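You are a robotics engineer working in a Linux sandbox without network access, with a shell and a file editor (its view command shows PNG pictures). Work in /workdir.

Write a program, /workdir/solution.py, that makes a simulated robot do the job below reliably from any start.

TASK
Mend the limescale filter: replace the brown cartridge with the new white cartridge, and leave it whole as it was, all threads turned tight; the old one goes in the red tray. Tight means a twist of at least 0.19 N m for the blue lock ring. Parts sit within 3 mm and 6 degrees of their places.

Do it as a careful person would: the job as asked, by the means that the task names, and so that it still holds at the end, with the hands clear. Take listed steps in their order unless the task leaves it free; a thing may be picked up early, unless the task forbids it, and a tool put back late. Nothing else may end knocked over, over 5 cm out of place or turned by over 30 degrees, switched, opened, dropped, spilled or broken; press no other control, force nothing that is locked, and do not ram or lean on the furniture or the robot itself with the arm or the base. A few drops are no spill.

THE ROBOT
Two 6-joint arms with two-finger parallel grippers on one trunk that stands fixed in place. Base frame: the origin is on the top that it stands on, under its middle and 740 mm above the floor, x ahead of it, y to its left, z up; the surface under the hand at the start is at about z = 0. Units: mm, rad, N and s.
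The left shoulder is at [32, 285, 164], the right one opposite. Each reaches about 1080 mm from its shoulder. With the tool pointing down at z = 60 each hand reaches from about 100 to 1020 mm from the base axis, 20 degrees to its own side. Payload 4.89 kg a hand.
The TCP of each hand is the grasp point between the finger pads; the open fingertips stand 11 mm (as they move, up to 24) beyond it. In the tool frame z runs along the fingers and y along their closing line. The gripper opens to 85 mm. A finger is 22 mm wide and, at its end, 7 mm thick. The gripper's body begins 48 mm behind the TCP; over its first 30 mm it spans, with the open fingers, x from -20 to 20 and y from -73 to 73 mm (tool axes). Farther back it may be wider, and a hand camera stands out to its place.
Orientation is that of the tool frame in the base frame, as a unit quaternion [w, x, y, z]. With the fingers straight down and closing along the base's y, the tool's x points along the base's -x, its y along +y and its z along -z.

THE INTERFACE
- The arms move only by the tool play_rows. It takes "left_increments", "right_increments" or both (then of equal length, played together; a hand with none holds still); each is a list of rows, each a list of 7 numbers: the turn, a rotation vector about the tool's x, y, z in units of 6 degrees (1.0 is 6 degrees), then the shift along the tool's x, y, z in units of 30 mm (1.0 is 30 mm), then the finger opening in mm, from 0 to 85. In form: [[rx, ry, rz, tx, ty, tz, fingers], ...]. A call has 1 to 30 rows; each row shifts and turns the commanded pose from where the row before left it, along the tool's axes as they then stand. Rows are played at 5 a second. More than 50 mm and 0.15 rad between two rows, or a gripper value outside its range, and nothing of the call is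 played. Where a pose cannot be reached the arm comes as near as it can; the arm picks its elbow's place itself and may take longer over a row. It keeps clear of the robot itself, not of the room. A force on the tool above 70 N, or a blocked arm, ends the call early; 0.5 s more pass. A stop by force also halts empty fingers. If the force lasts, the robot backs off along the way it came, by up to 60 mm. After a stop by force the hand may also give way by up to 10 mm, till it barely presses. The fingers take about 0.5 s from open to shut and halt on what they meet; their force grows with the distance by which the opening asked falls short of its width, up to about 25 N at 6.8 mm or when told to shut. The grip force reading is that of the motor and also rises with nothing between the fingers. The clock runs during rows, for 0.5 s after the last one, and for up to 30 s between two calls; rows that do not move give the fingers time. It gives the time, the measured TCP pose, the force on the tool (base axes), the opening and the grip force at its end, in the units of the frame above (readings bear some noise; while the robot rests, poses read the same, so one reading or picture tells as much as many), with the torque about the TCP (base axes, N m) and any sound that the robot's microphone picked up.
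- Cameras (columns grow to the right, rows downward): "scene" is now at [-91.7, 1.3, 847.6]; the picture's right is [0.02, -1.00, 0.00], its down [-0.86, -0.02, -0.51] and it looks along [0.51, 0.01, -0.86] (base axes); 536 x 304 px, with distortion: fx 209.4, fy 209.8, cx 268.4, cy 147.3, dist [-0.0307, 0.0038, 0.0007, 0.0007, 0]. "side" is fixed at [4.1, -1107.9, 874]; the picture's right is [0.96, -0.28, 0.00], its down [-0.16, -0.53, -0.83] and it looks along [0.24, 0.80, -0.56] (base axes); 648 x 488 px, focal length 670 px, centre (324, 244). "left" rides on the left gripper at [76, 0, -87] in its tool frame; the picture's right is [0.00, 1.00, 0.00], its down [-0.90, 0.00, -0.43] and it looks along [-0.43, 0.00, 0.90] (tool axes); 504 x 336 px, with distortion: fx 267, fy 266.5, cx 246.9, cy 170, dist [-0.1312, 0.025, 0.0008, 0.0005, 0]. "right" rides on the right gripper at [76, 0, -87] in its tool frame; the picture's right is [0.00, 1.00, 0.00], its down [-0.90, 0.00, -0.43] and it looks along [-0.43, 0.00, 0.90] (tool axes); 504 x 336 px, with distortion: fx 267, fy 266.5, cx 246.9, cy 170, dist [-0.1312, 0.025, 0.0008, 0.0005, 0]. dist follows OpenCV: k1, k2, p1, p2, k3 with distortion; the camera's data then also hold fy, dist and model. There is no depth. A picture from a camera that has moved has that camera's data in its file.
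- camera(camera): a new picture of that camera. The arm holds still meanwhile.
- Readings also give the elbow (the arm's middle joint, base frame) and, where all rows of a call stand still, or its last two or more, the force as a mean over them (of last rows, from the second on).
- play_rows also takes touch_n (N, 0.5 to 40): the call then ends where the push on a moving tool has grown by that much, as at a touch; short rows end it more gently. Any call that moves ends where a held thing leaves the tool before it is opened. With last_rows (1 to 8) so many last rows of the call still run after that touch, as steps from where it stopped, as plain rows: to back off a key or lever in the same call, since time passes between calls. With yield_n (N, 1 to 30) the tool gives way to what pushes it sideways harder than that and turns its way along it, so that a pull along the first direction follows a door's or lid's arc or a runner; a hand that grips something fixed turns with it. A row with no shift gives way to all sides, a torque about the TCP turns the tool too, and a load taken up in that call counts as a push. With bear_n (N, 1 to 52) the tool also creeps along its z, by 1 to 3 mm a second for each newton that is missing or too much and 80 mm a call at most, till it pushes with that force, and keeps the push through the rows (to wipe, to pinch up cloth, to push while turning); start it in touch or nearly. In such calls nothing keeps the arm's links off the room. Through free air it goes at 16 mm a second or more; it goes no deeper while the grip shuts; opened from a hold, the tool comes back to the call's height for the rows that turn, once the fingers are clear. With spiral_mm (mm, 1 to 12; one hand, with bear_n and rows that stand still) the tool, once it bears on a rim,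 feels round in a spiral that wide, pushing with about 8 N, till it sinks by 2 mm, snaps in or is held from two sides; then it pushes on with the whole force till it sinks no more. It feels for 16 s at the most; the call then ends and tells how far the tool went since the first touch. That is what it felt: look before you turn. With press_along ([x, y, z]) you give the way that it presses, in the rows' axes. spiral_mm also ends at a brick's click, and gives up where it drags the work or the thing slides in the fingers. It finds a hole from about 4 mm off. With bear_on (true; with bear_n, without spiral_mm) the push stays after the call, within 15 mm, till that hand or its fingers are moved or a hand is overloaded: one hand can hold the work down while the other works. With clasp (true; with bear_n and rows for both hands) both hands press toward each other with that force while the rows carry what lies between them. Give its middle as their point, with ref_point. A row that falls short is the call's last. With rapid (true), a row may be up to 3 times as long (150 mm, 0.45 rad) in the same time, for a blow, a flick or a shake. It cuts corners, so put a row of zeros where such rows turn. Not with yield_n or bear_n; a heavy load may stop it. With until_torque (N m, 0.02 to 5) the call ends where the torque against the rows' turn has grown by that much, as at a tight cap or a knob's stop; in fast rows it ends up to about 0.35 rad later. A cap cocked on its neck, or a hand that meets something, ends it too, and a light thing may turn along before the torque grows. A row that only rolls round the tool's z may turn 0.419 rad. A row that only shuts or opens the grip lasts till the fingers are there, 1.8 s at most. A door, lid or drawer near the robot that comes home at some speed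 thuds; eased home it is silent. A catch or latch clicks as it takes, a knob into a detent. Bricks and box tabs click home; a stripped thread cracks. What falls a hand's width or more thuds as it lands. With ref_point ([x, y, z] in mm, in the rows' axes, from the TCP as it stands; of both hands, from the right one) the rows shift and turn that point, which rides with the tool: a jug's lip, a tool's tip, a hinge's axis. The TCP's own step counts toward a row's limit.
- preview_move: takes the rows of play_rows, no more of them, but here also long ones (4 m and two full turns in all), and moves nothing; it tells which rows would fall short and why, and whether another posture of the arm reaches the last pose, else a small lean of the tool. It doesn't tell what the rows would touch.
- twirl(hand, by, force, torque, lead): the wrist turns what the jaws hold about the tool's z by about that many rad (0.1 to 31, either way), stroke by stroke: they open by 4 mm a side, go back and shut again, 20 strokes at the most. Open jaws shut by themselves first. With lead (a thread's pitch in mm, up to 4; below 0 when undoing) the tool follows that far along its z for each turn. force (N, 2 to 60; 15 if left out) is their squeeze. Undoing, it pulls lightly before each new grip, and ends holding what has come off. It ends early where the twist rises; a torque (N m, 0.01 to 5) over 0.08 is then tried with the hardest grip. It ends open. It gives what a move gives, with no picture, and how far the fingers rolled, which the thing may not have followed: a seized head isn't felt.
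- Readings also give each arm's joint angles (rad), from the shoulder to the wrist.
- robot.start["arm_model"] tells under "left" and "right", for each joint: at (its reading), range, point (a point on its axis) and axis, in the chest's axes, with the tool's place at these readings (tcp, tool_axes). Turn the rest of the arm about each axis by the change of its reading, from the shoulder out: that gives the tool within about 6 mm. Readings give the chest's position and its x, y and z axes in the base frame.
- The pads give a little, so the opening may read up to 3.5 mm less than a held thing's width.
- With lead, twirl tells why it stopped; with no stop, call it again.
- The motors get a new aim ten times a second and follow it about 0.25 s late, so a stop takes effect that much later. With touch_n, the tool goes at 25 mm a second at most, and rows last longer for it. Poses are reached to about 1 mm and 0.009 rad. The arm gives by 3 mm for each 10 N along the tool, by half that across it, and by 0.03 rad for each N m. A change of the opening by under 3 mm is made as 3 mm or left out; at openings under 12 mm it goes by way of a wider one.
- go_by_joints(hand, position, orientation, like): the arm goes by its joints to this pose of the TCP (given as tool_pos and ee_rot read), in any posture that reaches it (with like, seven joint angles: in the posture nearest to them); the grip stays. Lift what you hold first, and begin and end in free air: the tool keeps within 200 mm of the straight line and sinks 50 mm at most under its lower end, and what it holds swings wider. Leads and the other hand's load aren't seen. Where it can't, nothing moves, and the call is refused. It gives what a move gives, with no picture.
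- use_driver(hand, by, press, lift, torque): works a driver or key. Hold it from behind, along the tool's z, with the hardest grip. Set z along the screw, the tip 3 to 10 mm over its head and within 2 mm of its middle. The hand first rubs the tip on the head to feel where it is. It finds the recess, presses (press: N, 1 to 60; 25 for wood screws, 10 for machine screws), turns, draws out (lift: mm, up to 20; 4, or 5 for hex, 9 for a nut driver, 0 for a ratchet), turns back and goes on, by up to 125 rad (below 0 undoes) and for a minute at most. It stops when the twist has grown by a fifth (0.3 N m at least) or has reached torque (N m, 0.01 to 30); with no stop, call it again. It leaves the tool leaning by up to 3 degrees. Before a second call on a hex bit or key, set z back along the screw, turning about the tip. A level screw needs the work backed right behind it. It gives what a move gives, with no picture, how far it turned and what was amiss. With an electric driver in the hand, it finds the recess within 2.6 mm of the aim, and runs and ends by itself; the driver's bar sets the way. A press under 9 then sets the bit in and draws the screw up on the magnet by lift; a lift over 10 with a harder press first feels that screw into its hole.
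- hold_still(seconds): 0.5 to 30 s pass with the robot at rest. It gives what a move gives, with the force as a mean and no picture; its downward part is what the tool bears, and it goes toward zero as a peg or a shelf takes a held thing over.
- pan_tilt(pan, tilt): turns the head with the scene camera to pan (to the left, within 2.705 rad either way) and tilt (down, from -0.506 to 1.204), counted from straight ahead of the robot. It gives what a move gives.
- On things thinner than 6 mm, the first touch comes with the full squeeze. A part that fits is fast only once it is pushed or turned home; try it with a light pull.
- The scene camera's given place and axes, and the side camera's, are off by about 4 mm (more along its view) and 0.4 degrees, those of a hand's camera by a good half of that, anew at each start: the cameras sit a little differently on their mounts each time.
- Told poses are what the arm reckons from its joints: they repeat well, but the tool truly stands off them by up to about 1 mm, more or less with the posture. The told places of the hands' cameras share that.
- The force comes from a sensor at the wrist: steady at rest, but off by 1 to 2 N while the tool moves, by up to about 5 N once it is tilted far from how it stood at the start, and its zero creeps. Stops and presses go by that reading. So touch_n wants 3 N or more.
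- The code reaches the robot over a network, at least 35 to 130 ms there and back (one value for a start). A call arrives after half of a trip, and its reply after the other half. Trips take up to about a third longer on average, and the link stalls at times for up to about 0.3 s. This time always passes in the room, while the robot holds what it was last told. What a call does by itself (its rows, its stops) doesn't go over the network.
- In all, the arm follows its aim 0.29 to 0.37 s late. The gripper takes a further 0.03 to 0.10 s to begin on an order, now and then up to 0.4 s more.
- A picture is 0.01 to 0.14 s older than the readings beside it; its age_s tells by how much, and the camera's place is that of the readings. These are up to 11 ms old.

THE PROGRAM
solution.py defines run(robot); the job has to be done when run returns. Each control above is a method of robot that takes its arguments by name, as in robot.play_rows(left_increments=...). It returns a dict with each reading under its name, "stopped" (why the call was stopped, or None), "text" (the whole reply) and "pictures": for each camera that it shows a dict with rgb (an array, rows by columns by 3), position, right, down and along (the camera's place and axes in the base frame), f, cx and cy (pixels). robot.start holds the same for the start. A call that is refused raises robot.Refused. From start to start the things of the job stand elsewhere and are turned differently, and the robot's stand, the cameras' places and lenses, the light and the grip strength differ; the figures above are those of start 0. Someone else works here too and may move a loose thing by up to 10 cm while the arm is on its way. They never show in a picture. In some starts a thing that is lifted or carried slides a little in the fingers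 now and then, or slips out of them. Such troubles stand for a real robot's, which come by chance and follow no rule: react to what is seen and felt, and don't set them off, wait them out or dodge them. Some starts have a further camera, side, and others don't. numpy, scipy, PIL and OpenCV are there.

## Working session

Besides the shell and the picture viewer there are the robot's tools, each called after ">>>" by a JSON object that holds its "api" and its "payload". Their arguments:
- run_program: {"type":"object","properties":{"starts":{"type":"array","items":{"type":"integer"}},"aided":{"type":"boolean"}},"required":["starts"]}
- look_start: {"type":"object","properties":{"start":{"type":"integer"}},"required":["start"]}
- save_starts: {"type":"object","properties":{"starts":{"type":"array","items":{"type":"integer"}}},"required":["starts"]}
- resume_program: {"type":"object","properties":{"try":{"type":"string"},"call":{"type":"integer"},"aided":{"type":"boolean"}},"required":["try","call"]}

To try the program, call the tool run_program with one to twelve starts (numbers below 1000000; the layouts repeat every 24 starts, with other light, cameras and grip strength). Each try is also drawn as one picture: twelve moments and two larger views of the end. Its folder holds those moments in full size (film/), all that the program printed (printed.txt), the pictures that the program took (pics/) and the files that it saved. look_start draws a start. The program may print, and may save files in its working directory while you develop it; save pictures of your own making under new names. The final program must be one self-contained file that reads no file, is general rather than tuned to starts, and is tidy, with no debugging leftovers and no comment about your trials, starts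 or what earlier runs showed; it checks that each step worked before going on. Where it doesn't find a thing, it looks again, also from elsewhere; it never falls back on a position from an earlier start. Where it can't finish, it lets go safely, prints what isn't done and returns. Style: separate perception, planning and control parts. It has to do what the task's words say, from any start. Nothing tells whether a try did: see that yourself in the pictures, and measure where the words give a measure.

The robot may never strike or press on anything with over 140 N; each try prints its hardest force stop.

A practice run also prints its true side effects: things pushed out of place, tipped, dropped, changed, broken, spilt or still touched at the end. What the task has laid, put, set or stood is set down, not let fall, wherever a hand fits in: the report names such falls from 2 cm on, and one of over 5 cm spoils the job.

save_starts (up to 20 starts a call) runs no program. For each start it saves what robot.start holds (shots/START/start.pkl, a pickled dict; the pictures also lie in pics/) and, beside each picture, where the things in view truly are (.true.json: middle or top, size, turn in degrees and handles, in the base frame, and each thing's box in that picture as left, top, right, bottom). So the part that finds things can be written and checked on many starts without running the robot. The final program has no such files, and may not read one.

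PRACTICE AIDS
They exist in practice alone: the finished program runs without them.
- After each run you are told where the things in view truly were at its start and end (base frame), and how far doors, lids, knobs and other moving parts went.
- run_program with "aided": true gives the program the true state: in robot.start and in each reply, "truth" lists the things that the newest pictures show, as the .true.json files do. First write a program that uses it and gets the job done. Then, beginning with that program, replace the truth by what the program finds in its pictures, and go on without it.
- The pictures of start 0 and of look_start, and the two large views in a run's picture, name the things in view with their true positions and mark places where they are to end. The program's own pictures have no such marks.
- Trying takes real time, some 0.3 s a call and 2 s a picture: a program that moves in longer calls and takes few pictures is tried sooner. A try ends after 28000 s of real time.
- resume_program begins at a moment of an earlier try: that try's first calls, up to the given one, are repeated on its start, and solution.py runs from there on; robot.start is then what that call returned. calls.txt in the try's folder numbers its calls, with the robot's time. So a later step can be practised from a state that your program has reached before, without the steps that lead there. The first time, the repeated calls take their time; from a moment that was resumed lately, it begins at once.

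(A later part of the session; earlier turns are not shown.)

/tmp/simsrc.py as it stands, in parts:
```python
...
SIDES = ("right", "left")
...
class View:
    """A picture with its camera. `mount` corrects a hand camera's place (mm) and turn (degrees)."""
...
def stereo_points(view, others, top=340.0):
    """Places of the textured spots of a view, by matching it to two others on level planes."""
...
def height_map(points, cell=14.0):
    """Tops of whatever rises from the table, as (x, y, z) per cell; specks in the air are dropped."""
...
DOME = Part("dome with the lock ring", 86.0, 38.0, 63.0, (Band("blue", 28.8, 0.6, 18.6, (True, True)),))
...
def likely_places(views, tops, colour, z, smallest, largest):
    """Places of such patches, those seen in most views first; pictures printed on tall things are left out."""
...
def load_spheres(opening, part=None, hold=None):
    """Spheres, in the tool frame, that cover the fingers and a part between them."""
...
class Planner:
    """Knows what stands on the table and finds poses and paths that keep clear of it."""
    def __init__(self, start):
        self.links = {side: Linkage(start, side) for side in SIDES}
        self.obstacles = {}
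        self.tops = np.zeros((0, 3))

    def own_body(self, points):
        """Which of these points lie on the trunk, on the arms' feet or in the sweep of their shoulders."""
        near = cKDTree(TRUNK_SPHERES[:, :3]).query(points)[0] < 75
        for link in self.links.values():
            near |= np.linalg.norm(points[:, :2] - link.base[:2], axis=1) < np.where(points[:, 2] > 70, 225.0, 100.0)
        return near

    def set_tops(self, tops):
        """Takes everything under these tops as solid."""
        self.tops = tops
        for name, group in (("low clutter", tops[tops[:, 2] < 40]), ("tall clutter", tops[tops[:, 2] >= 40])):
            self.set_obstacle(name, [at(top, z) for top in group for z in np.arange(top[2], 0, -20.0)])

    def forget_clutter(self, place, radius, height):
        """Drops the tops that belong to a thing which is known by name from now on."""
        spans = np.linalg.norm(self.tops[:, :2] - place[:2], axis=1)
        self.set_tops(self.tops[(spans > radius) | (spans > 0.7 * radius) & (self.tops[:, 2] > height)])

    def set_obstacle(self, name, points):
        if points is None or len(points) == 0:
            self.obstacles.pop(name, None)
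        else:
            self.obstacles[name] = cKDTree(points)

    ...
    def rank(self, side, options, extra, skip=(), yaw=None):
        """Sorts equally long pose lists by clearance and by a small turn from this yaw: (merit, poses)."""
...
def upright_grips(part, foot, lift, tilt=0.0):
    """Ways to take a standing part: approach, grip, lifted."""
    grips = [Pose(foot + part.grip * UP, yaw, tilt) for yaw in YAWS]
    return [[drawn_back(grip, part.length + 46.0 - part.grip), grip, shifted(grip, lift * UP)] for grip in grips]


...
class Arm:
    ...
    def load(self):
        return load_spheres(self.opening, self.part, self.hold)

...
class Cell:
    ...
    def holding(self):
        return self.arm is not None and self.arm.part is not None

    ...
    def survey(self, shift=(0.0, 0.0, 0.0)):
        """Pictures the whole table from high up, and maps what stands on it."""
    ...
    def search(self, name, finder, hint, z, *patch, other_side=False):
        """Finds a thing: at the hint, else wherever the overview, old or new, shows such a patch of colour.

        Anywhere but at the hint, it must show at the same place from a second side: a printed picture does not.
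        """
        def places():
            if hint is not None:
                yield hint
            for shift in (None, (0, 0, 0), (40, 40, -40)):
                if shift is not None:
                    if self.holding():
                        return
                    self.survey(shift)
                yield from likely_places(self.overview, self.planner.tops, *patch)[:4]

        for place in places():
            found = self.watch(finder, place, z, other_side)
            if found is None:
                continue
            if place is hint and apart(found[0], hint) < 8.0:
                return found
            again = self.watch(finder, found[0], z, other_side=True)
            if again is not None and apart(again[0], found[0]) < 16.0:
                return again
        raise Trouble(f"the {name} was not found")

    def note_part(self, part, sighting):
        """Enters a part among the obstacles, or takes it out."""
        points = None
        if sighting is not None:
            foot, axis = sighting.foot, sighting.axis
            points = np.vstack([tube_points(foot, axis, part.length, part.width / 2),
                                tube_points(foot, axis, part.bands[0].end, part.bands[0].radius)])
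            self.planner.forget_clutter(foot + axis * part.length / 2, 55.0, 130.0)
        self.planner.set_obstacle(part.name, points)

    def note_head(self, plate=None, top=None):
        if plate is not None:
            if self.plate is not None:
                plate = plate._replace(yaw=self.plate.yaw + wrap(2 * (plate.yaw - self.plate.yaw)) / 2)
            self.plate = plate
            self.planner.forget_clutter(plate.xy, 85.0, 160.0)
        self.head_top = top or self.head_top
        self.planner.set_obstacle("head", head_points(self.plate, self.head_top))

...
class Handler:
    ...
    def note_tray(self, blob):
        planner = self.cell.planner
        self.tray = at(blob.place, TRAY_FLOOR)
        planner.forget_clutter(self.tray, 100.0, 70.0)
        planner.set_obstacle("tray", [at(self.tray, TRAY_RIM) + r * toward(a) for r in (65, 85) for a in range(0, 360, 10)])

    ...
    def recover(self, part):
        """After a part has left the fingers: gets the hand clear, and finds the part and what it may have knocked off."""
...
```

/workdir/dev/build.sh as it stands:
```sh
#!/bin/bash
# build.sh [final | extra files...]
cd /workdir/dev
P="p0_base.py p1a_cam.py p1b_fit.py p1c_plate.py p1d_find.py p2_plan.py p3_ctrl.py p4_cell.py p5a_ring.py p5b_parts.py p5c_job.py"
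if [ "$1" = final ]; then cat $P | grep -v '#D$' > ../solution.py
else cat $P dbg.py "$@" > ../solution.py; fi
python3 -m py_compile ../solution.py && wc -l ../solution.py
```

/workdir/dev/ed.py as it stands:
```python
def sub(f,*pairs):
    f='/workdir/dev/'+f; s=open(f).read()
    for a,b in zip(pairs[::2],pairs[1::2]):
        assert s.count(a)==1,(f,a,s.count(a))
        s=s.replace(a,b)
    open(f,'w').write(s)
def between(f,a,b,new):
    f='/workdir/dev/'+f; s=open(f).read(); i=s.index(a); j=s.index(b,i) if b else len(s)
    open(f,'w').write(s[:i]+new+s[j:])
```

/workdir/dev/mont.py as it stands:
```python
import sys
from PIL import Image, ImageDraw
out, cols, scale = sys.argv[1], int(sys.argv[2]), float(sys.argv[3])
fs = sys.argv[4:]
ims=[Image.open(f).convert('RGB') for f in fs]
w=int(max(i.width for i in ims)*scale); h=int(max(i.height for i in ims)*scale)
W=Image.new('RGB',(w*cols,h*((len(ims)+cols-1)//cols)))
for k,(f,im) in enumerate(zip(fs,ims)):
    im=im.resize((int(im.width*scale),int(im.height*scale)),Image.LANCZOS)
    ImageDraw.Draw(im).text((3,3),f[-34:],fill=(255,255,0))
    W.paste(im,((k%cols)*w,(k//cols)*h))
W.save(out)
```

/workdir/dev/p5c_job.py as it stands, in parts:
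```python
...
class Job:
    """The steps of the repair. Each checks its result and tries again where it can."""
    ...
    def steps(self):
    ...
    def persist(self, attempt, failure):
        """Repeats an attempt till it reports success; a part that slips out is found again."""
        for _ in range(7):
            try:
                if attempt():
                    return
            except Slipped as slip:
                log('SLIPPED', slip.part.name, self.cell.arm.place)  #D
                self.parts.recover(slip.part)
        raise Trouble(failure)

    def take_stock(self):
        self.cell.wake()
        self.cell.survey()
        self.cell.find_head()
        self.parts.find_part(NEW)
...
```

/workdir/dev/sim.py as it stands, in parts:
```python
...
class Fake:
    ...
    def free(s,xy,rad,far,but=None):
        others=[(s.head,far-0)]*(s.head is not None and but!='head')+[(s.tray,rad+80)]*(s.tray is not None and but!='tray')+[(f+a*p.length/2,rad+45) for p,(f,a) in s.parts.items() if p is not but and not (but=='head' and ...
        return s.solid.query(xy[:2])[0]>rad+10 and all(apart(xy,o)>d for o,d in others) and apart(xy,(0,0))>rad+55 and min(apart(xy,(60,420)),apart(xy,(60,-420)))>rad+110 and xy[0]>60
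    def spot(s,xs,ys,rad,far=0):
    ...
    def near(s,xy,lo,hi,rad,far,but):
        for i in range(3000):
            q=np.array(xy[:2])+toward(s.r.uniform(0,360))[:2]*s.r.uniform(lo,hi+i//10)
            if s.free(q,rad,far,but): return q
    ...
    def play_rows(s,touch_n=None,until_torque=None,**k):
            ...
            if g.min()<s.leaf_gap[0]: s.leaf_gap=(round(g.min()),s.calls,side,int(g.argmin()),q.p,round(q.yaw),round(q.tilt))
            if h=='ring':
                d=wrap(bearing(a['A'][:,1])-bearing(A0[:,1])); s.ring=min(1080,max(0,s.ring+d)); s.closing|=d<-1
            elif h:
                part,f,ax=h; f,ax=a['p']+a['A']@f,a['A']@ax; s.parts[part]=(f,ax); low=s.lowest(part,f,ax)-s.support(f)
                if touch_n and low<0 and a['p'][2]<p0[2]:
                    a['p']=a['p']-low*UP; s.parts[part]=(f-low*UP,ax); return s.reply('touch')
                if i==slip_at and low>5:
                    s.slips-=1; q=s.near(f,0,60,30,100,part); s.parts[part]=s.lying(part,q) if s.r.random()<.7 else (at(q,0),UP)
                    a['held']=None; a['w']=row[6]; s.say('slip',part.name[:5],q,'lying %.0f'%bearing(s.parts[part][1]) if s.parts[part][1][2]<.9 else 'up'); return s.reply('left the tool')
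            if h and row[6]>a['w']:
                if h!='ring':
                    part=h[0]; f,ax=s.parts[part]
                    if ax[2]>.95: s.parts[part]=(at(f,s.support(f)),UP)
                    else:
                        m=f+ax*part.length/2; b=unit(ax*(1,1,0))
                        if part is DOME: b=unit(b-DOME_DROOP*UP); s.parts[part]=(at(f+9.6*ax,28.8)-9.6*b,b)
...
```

View /workdir/runs/030_start248/film.png

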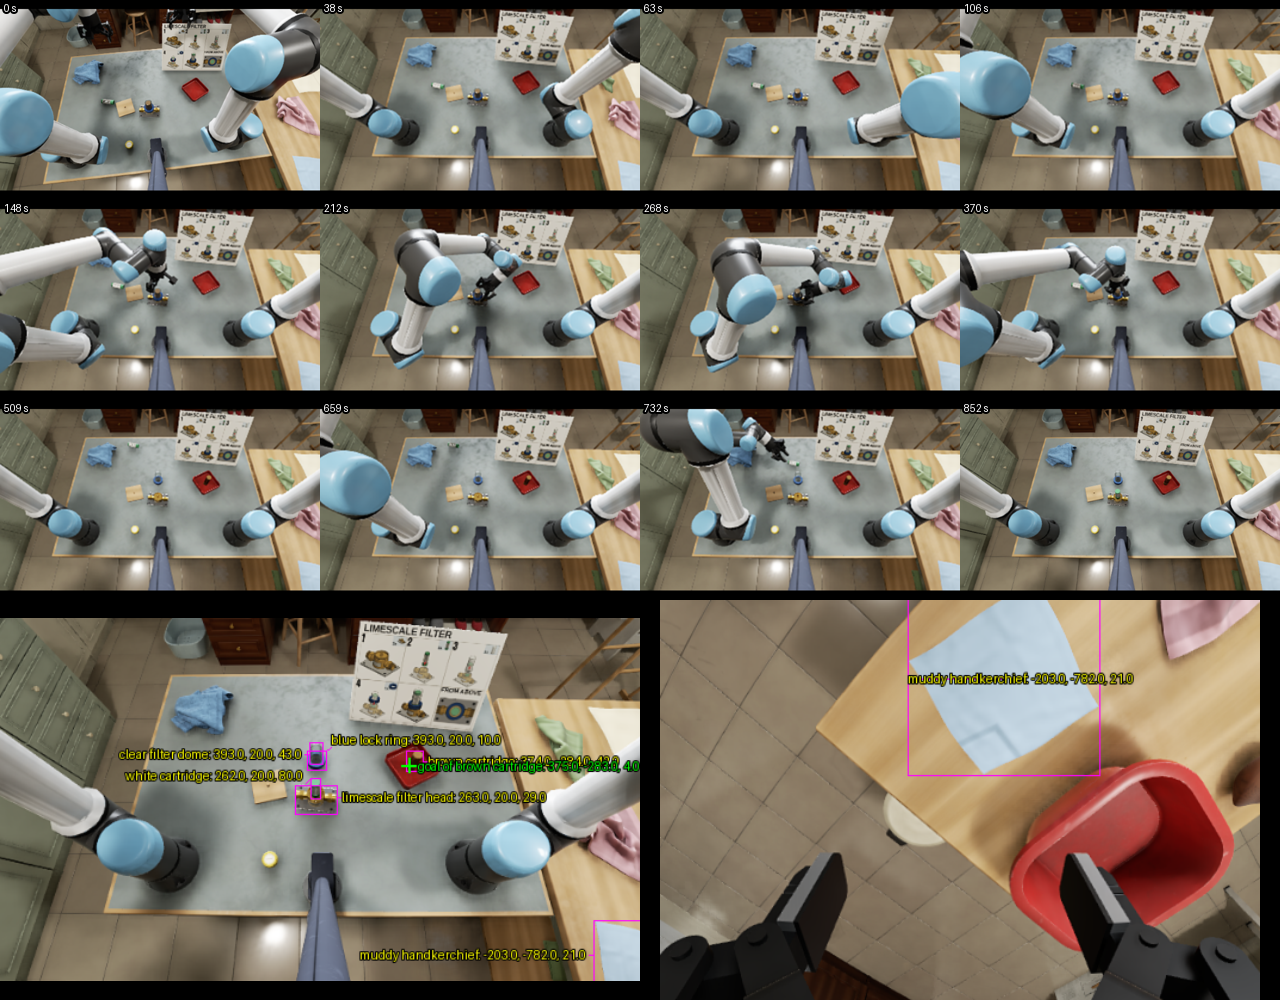

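```bash
cd /workdir/runs/030_start248/pics; python3 ../../../dev/mont.py /tmp/m.png 4 0.75 338_left.png 346_left.png 353_left.png 359_left.png 369_left.png 374_left.png 379_left.png 384_left.png; sed -n 305,345p ../calls.txt | cut -c1-110 | awk 'NR%2==1{a=$0;next}{printf "%-40s %s\n",a,$0}'
```

```text
305 425.1 s preview_move                 306 426.6 s play_rows
307 426.6 s camera                       308 426.8 s preview_move
309 433.5 s play_rows                    310 435.0 s play_rows
311 436.1 s hold_still                   312 437.0 s play_rows
313 437.0 s camera                       314 438.2 s play_rows
315 440.0 s play_rows                    316 443.1 s play_rows
317 444.9 s play_rows                    318 446.6 s play_rows
319 446.6 s camera                       320 449.8 s preview_move
321 452.1 s play_rows                    322 453.6 s play_rows
323 457.9 s play_rows                    324 458.0 s preview_move
325 460.9 s play_rows                    326 461.9 s hold_still
327 462.8 s play_rows                    328 462.9 s camera
329 463.1 s preview_move                 330 465.8 s play_rows
331 466.8 s hold_still                   332 467.7 s play_rows
333 467.8 s camera                       334 468.0 s preview_move
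335 470.7 s play_rows                    336 471.7 s hold_still
337 472.6 s play_rows                    338 472.7 s camera
339 472.8 s preview_move                 340 474.3 s play_rows
341 475.3 s hold_still                   342 476.2 s play_rows
343 476.3 s camera                       344 476.4 s preview_move
```

View /tmp/m.png

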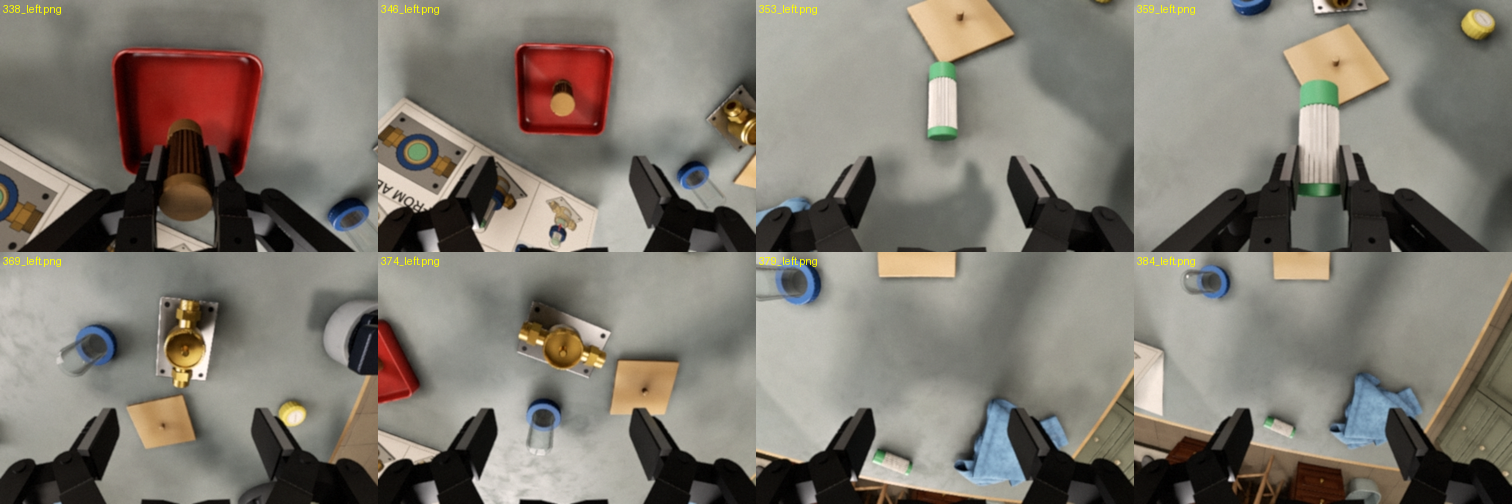

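```bash
cd /workdir; python3 - <<'E'
import glob,re,numpy as np
for f in sorted(glob.glob('runs/*/log.txt')):
    L=open(f).read().split('\n')
    for i,l in enumerate(L):
        if 'SLIPPED' in l:
            p=[float(x) for x in re.search(r'\[(.*)\]',l).group(1).split()]
            m=next((x for x in L[i:] if ' found ' in x),None)
            if m:
                q=[[float(x) for x in a.split(',')] for a in re.findall(r'array\(\[(.*?)\]',m)]
                print(f[5:18],l.split('SLIPPED')[1][:6],p,'->',q[0],'up' if q[1][2]>.9 else 'lying','%.0f'%np.hypot(*(np.array(p)-q[0])[:2]))
E
cat > /tmp/d.py <<'E'
import sys; __name__='x'; exec(open('/workdir/dev/sim.py').read())
for seed in range(1,7):
    R=Fake(seed,0,0,False); R.seen=(None,)
    job=Job(R)
    try:
        for n,s in job.steps(): s(); job.cell.survey()
        print(seed,'ok')
    except Trouble as t: print(seed,n,t)
E
OMP_NUM_THREADS=1 python3 /tmp/d.py
```

```text
022_start26/l  white [368.7, 122.0, 98.9] -> [314.1, 97.7, 15.7] lying 60
022_start27/l  white [377.6, -11.8, 99.7] -> [392.2, -48.9, 14.2] lying 40
022_start44/l  white [412.2, 138.2, 103.2] -> [446.0, 162.7, 16.0] lying 42
022_start44/l  white [411.3, 138.6, 103.6] -> [400.0, 180.7, 15.2] lying 44
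022_start44/l  white [410.5, 138.7, 102.8] -> [419.7, 172.1, 15.7] lying 35
022_start44/l  white [410.2, 139.5, 50.4] -> [422.4, 182.2, 15.4] lying 44
025_start29/l  dome  [293.0, 67.3, 110.0] -> [289.5, 65.0, -0.1] up 4
025_start29/l  dome  [299.4, 8.6, 221.4] -> [345.8, 60.1, 30.5] lying 69
025_start29/l  dome  [409.5, 43.9, 89.9] -> [341.5, 61.6, 30.2] lying 70
025_start31/l  dome  [226.5, 50.4, 200.6] -> [256.0, -8.6, 0.1] up 66
025_start31/l  brown [285.6, -85.7, 169.5] -> [256.0, -8.6, 0.1] up 83
025_start31/l  brown [254.9, -8.8, 100.2] -> [255.7, -8.8, 0.5] up 1
025_start34/l  dome  [268.9, 8.6, 201.1] -> [222.7, -83.1, 0.0] up 103
025_start34/l  dome  [204.9, -104.0, 151.0] -> [222.7, -83.1, 0.0] up 27
025_start35/l  brown [405.4, -153.8, 136.2] -> [309.5, -132.7, 12.3] lying 98
025_start36/l  dome  [267.5, -30.6, 176.4] -> [262.3, 6.4, -0.0] up 37
025_start36/l  dome  [270.0, 49.7, 220.5] -> [261.9, 5.7, -0.0] up 45
025_start36/l  dome  [261.4, 5.9, 204.3] -> [292.5, -24.1, 30.5] lying 43
026_start37/l  dome  [219.4, 83.5, 176.2] -> [235.5, 241.4, 7.4] up 159
026_start37/l  white [233.7, 242.1, 107.9] -> [235.5, 241.4, 7.4] up 2
026_start39/l  dome  [307.3, -37.4, 201.3] -> [310.4, -108.2, 2.0] up 71
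026_start39/l  brown [305.2, -193.4, 136.0] -> [310.4, -108.2, 2.0] up 85
026_start41/l  white [253.5, 242.4, 105.4] -> [262.7, 251.5, 10.7] lying 13
026_start41/l  white [239.9, 282.3, 97.2] -> [262.3, 250.7, 11.1] lying 39
026_start41/l  white [427.0, 26.7, 63.0] -> [528.1, 82.1, 9.3] lying 115
026_start41/l  white [492.5, 135.0, 91.7] -> [528.5, 72.6, 9.2] lying 72
026_start41/l  white [521.3, 125.2, 104.0] -> [466.0, 75.1, 11.3] lying 75
026_start42/l  dome  [223.4, 36.1, 163.2] -> [233.8, 77.2, 6.6] up 42
026_start42/l  white [225.3, 46.3, 132.0] -> [233.8, 77.2, 6.6] up 32
026_start42/l  white [222.4, 79.3, 158.2] -> [233.3, 77.3, 6.6] up 11
026_start43/l  dome  [422.9, -1.6, 200.6] -> [383.7, 3.1, 30.4] lying 39
026_start43/l  white [297.7, -35.0, 124.9] -> [345.4, -65.4, 17.5] lying 57
026_start43/l  white [315.5, 80.9, 156.1] -> [337.1, 157.7, 13.8] lying 80
026_start45/l  white [321.5, 180.4, 88.5] -> [256.6, 187.1, 14.2] lying 65
026_start45/l  white [267.7, 30.9, 155.8] -> [345.7, 61.2, 3.0] up 84
026_start45/l  white [268.5, 30.3, 155.6] -> [348.0, 61.1, 5.2] up 85
027_start47/l  dome  [237.7, 82.0, 201.4] -> [394.1, 100.2, 30.5] lying 157
027_start47/l  dome  [234.8, 83.6, 201.2] -> [394.1, 100.2, 30.5] lying 160
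027_start47/l  dome  [365.5, 82.8, 103.2] -> [394.1, 100.2, 30.5] lying 33
027_start47/l  brown [249.4, -49.1, 135.5] -> [349.1, -39.5, 12.9] lying 100
027_start58/l  white [293.6, 228.9, 108.2] -> [292.6, 229.3, 9.3] up 1
027_start58/l  dome  [431.0, 9.0, 259.1] -> [367.3, 13.0, 0.1] up 64
027_start61/l  white [218.7, 82.4, 124.7] -> [291.2, 49.9, 15.1] lying 79
027_start66/l  dome  [224.4, 40.1, 186.2] -> [385.7, 40.1, -0.1] up 161
027_start66/l  dome  [384.9, 40.1, 142.3] -> [385.7, 40.1, -0.1] up 1
029_start110/  white [350.7, 32.5, 81.8] -> [331.9, 1.9, 14.6] lying 36
1 put the dome back the dome with the lock ring could not be picked up
2 put the dome back the dome with the lock ring could not be picked up
3 put the dome back the dome with the lock ring could not be picked up
4 put the dome back the dome with the lock ring could not be picked up
5 put the dome back the dome with the lock ring could not be picked up
6 put the dome back the dome with the lock ring could not be picked up
```

```bash
cd /workdir/dev; python3 - <<'E'
from ed import *
sub('p2_plan.py','''        self.tops = np.zeros((0, 3))

''','''        self.tops = np.zeros((0, 3))
        self.claims = {}                # the patches of the table that belong to things known by name

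''','''        """Takes everything under these tops as solid."""
        self.tops = tops
''','''        """Takes everything under these tops as clutter, but for what belongs to things known by name."""
        for place, radius, height in self.claims.values():
            spans = np.linalg.norm(tops[:, :2] - place[:2], axis=1)
            tops = tops[(spans > radius) | (spans > 0.7 * radius) & (tops[:, 2] > height)]
        self.tops = tops
''','''    def forget_clutter(self, place, radius, height):
        """Drops the tops that belong to a thing which is known by name from now on."""
        spans = np.linalg.norm(self.tops[:, :2] - place[:2], axis=1)
        self.set_tops(self.tops[(spans > radius) | (spans > 0.7 * radius) & (self.tops[:, 2] > height)])
''','''    def claim(self, name, place, radius, height):
        """From now on, the tops round this place count as those of the thing with this name."""
        self.claims[name] = (place, radius, height)
        self.set_tops(self.tops)
''','''            self.obstacles.pop(name, None)
''','''            self.obstacles.pop(name, None)
            self.claims.pop(name, None)
''')
sub('p4_cell.py','self.planner.forget_clutter(foot + axis','self.planner.claim(part.name, foot + axis','self.planner.forget_clutter(plate.xy','self.planner.claim("head", plate.xy',
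'''        """Finds a thing: at the hint, else wherever the overview, old or new, shows such a patch of colour.
''','''        """Finds a thing: at the hint, else wherever an overview of the table shows such a patch of colour.
''',
'''            if hint is not None:
                yield hint
            for shift in (None, (0, 0, 0), (40, 40, -40)):
                if shift is not None:
                    if self.holding():
                        return
                    self.survey(shift)
                yield from likely_places(self.overview, self.planner.tops, *patch)[:4]
''','''            yield from likely_places(self.overview, self.planner.tops, *patch)[:4] if hint is None else [hint]
            for shift in () if self.holding() else ((0, 0, 0), (40, 40, -40)):
                self.survey(shift)
                yield from likely_places(self.overview, self.planner.tops, *patch)[:6]
''')
sub('p5b_parts.py','planner.forget_clutter(self.tray','planner.claim("tray", self.tray')
sub('p5c_job.py','''        """Repeats an attempt till it reports success; a part that slips out is found again."""
        for _ in range(7):
''','''        """Repeats an attempt till it reports success.

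        A part that slips out is found again. After other trouble, the table is mapped anew, once.
        """
        mapped_anew = False
        for _ in range(8):
''','''                self.parts.recover(slip.part)
''','''                self.parts.recover(slip.part)
            except Trouble:
                if mapped_anew or self.cell.holding():
                    raise
                self.cell.survey()
                mapped_anew = True
''')
E
grep -n forget_clutter p*.py; OMP_NUM_THREADS=1 python3 /tmp/d.py
cat > t_248.py <<'E'
import sys,json,pickle,glob
from PIL import Image
exec(open('/tmp/simsrc.py').read()); np.set_printoptions(precision=0,suppress=True,linewidth=200)
D='/workdir/runs/030_start248/pics/'
def V(n,**k):
    j=json.load(open(glob.glob(D+'%03d_*.json'%n)[0])); j['rgb']=np.array(Image.open(glob.glob(D+'%03d_*.png'%n)[0]).convert('RGB')); return View(j,**k)
print(open(D+'488_right.json').read())
E
python3 t_248.py
```

```text
1 ok
2 ok
3 ok
4 ok
5 ok
6 ok
{"position": [628.8, -236.3, 609.2], "right": [-0.5019, -0.8649, 0.0062], "down": [-0.8648, 0.502, 0.014], "along": [-0.0153, 0.0017, -0.9999], "f": 267.0, "cx": 246.9, "cy": 170.0, "fy": 266.5, "dist": [-0.1312, 0.025, 0.0008, 0.0005, 0], "model": "radial", "age_s": 0.046}
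```

```bash
cd /workdir/dev; sed -i '$d' t_248.py; cat >> t_248.py <<'E'
start=pickle.load(open('/workdir/shots/8/start.pkl','rb')); pl=Planner(start)
pts=[];ov=[V(482,open_fingers=False)]
for g in ((488,491,496),(501,504,510),(513,518,523),(535,540,543),(548,553,556),(559,562,565)):
    vs=[V(n) for n in g]; pts.append(stereo_points(vs[0],vs[1:])); ov+=vs[:2]
pts=np.vstack(pts); tops=height_map(pts[~pl.own_body(pts)])
foot=np.array([393,20,0.])
def show():
    for s in SIDES: r=pl.rank(s,upright_grips(DOME,foot,40),load_spheres(64),(DOME.name,'tray')); print(s,len(r),[round(m) for m,_ in r[:5]])
pl.set_tops(tops); pl.claim('head',np.array([263,20.]),85,160); show()
print(likely_places(ov,pl.tops,'green',45,12,50))
pl.claim(DOME.name,foot,55,130); pl.set_tops(tops); show()
t=pl.tops[np.linalg.norm(pl.tops[:,:2]-foot[:2],axis=1)<110]; print(t-foot)
ov=[V(n) for n in (417,422,425,431,436,441)]
E
python3 t_248.py
```

```text
right 2 [1, 0]
left 2 [1, 0]
[array([655., 175.,  45.]), array([ 551., -443.,   45.]), array([ -79., -224.,   45.]), array([ 37., 485.,  45.]), array([  22., -560.,   45.]), array([  -4., -462.,   45.]), array([-110.,  526.,   45.])]
right 22 [22, 22, 22, 22, 21]
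left 22 [22, 22, 22, 22, 21]
[[-36.  99.   7.]
 [-22. -55.  21.]
 [ -8. -55.  21.]
 [ -8.  57.  21.]
 [  6.  57.  21.]
 [ 20.  57.  21.]]
```

```bash
cd /workdir/dev; python3 - <<'E'
from ed import *
sub('sim.py',"q=s.near(f,0,60,30,100,part)","q=s.near(f,*((150,330) if FAR and s.r.random()<.7 else (0,60)),30,100,part)","TOPS={}","import os; FAR=os.environ.get('FAR')\nTOPS={}","and xy[0]>60","and 60<xy[0]<720")
E
export OMP_NUM_THREADS=1 FAR=1; (timeout 560 python3 sim.py 2000 2060 0.15 0.02 > /tmp/s1.txt & timeout 560 python3 sim.py 2100 2160 0.15 0.03 > /tmp/s2.txt; wait); for f in /tmp/s1.txt /tmp/s2.txt; do wc -l $f; tail -1 $f; grep BAD $f | cut -c1-520; sort -n -k10 $f | head -3 | cut -c1-120; done
```

```text
57 /tmp/s1.txt
bad 2
2025 BAD 353 calls 527s cpu 5s L5 leaf 38 305 left 0 [ 688. -148.  200.] -90 0 L5 head [403. 104.] -152 tray [ 263. -145.] new [303. 163.] lying -97 ['moved tray [ 162. -226.]', 'slip white [573. 127.] up', 'slip white [ 657. -125.] lying 143'] ['Stopped: no hand gets at the lying white cartridge. Not done: fit the white cartridge, put the dome back, tighten the lock ring, clear the hands.']
2042 BAD 304 calls 450s cpu 3s L15 leaf 87 73 left 11 [489. -39. 119.] -11 55 L15 head [439. -29.] -141 tray [ 291. -150.] new [241. 237.] lying -34 ['slip dome  [699. 145.] lying 76'] ['Stopped: no hand gets at the lying dome with the lock ring. Not done: put the dome back, tighten the lock ring, clear the hands.']
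bad 2
2059 ok  540 calls 848s cpu 7s L22 leaf 9 395 right 1 [630. -95. 200.] -210 0
2020 ok  448 calls 623s cpu 4s L0 leaf 18 181 left 5 [601.  51.  63.] 90 0
56 /tmp/s2.txt
bad 4
2110 BAD 402 calls 622s cpu 5s L17 leaf 29 319 left 5 [591. -65. 200.] 75 0 L17 head [429.  82.] -175 tray [ 381. -141.] new [106. 180.] lying -147 ['slip dome  [689. -42.] lying 31', 'moved tray [335. -79.]', 'slip white [559. -45.] lying 148'] ['Stopped: no hand gets at the lying dome with the lock ring. Not done: put the dome back, tighten the lock ring, clear the hands.']
2124 BAD 352 calls 525s cpu 5s L6 leaf 49 80 right 25 [338.  39.  77.] 22 55 L6 head [308.  27.] 150 tray [ 210. -151.] new [153. 307.] lying -152 ['slip dome  [182. 133.] lying -130', 'moved head [375.   5.]'] ['Stopped: no hand gets at the lying white cartridge. Not done: fit the white cartridge, put the dome back, tighten the lock ring, clear the hands.']
2135 BAD 363 calls 590s cpu 4s L18 leaf 34 251 left 7 [ 447. -170.  200.] -15 0 L18 head [434.  91.] -34 tray [ 307. -139.] new [345. 229.] up ['slip brown [380.   2.] lying 129', 'slip brown [ 700. -223.] lying -104', 'moved dome  [295.   0.]'] ['Stopped: no hand gets at the lying brown cartridge. Not done: put the brown cartridge in the red tray, fit the white cartridge, put the dome back, tighten the lock ring, clear the hands.']
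2138 BAD 356 calls 532s cpu 7s L17 leaf 41 189 left 14 [545. -70. 200.] -30 0 L17 head [399. -17.] 62 tray [ 223. -169.] new [140. 241.] lying -158 ['slip dome  [585. -58.] lying 17', 'slip brown [ 317. -103.] lying -131'] ['Stopped: no hand gets at the lying dome with the lock ring. Not done: put the dome back, tighten the lock ring, clear the hands.']
2158 ok  502 calls 725s cpu 6s L6 leaf -2 267 left 16 [ 651. -109.  103.] 45 45
bad 4
2102 ok  567 calls 818s cpu 6s L0 leaf 21 0 right 16 [ 567. -263.  290.] 0 0
```

```bash
cd /workdir/dev; ./build.sh final; python3 lint.py; cp ../solution.py solution_v031.py
```

```text
2014 ../solution.py
undefined set()
unused []
attrs {'append'}
long []
```

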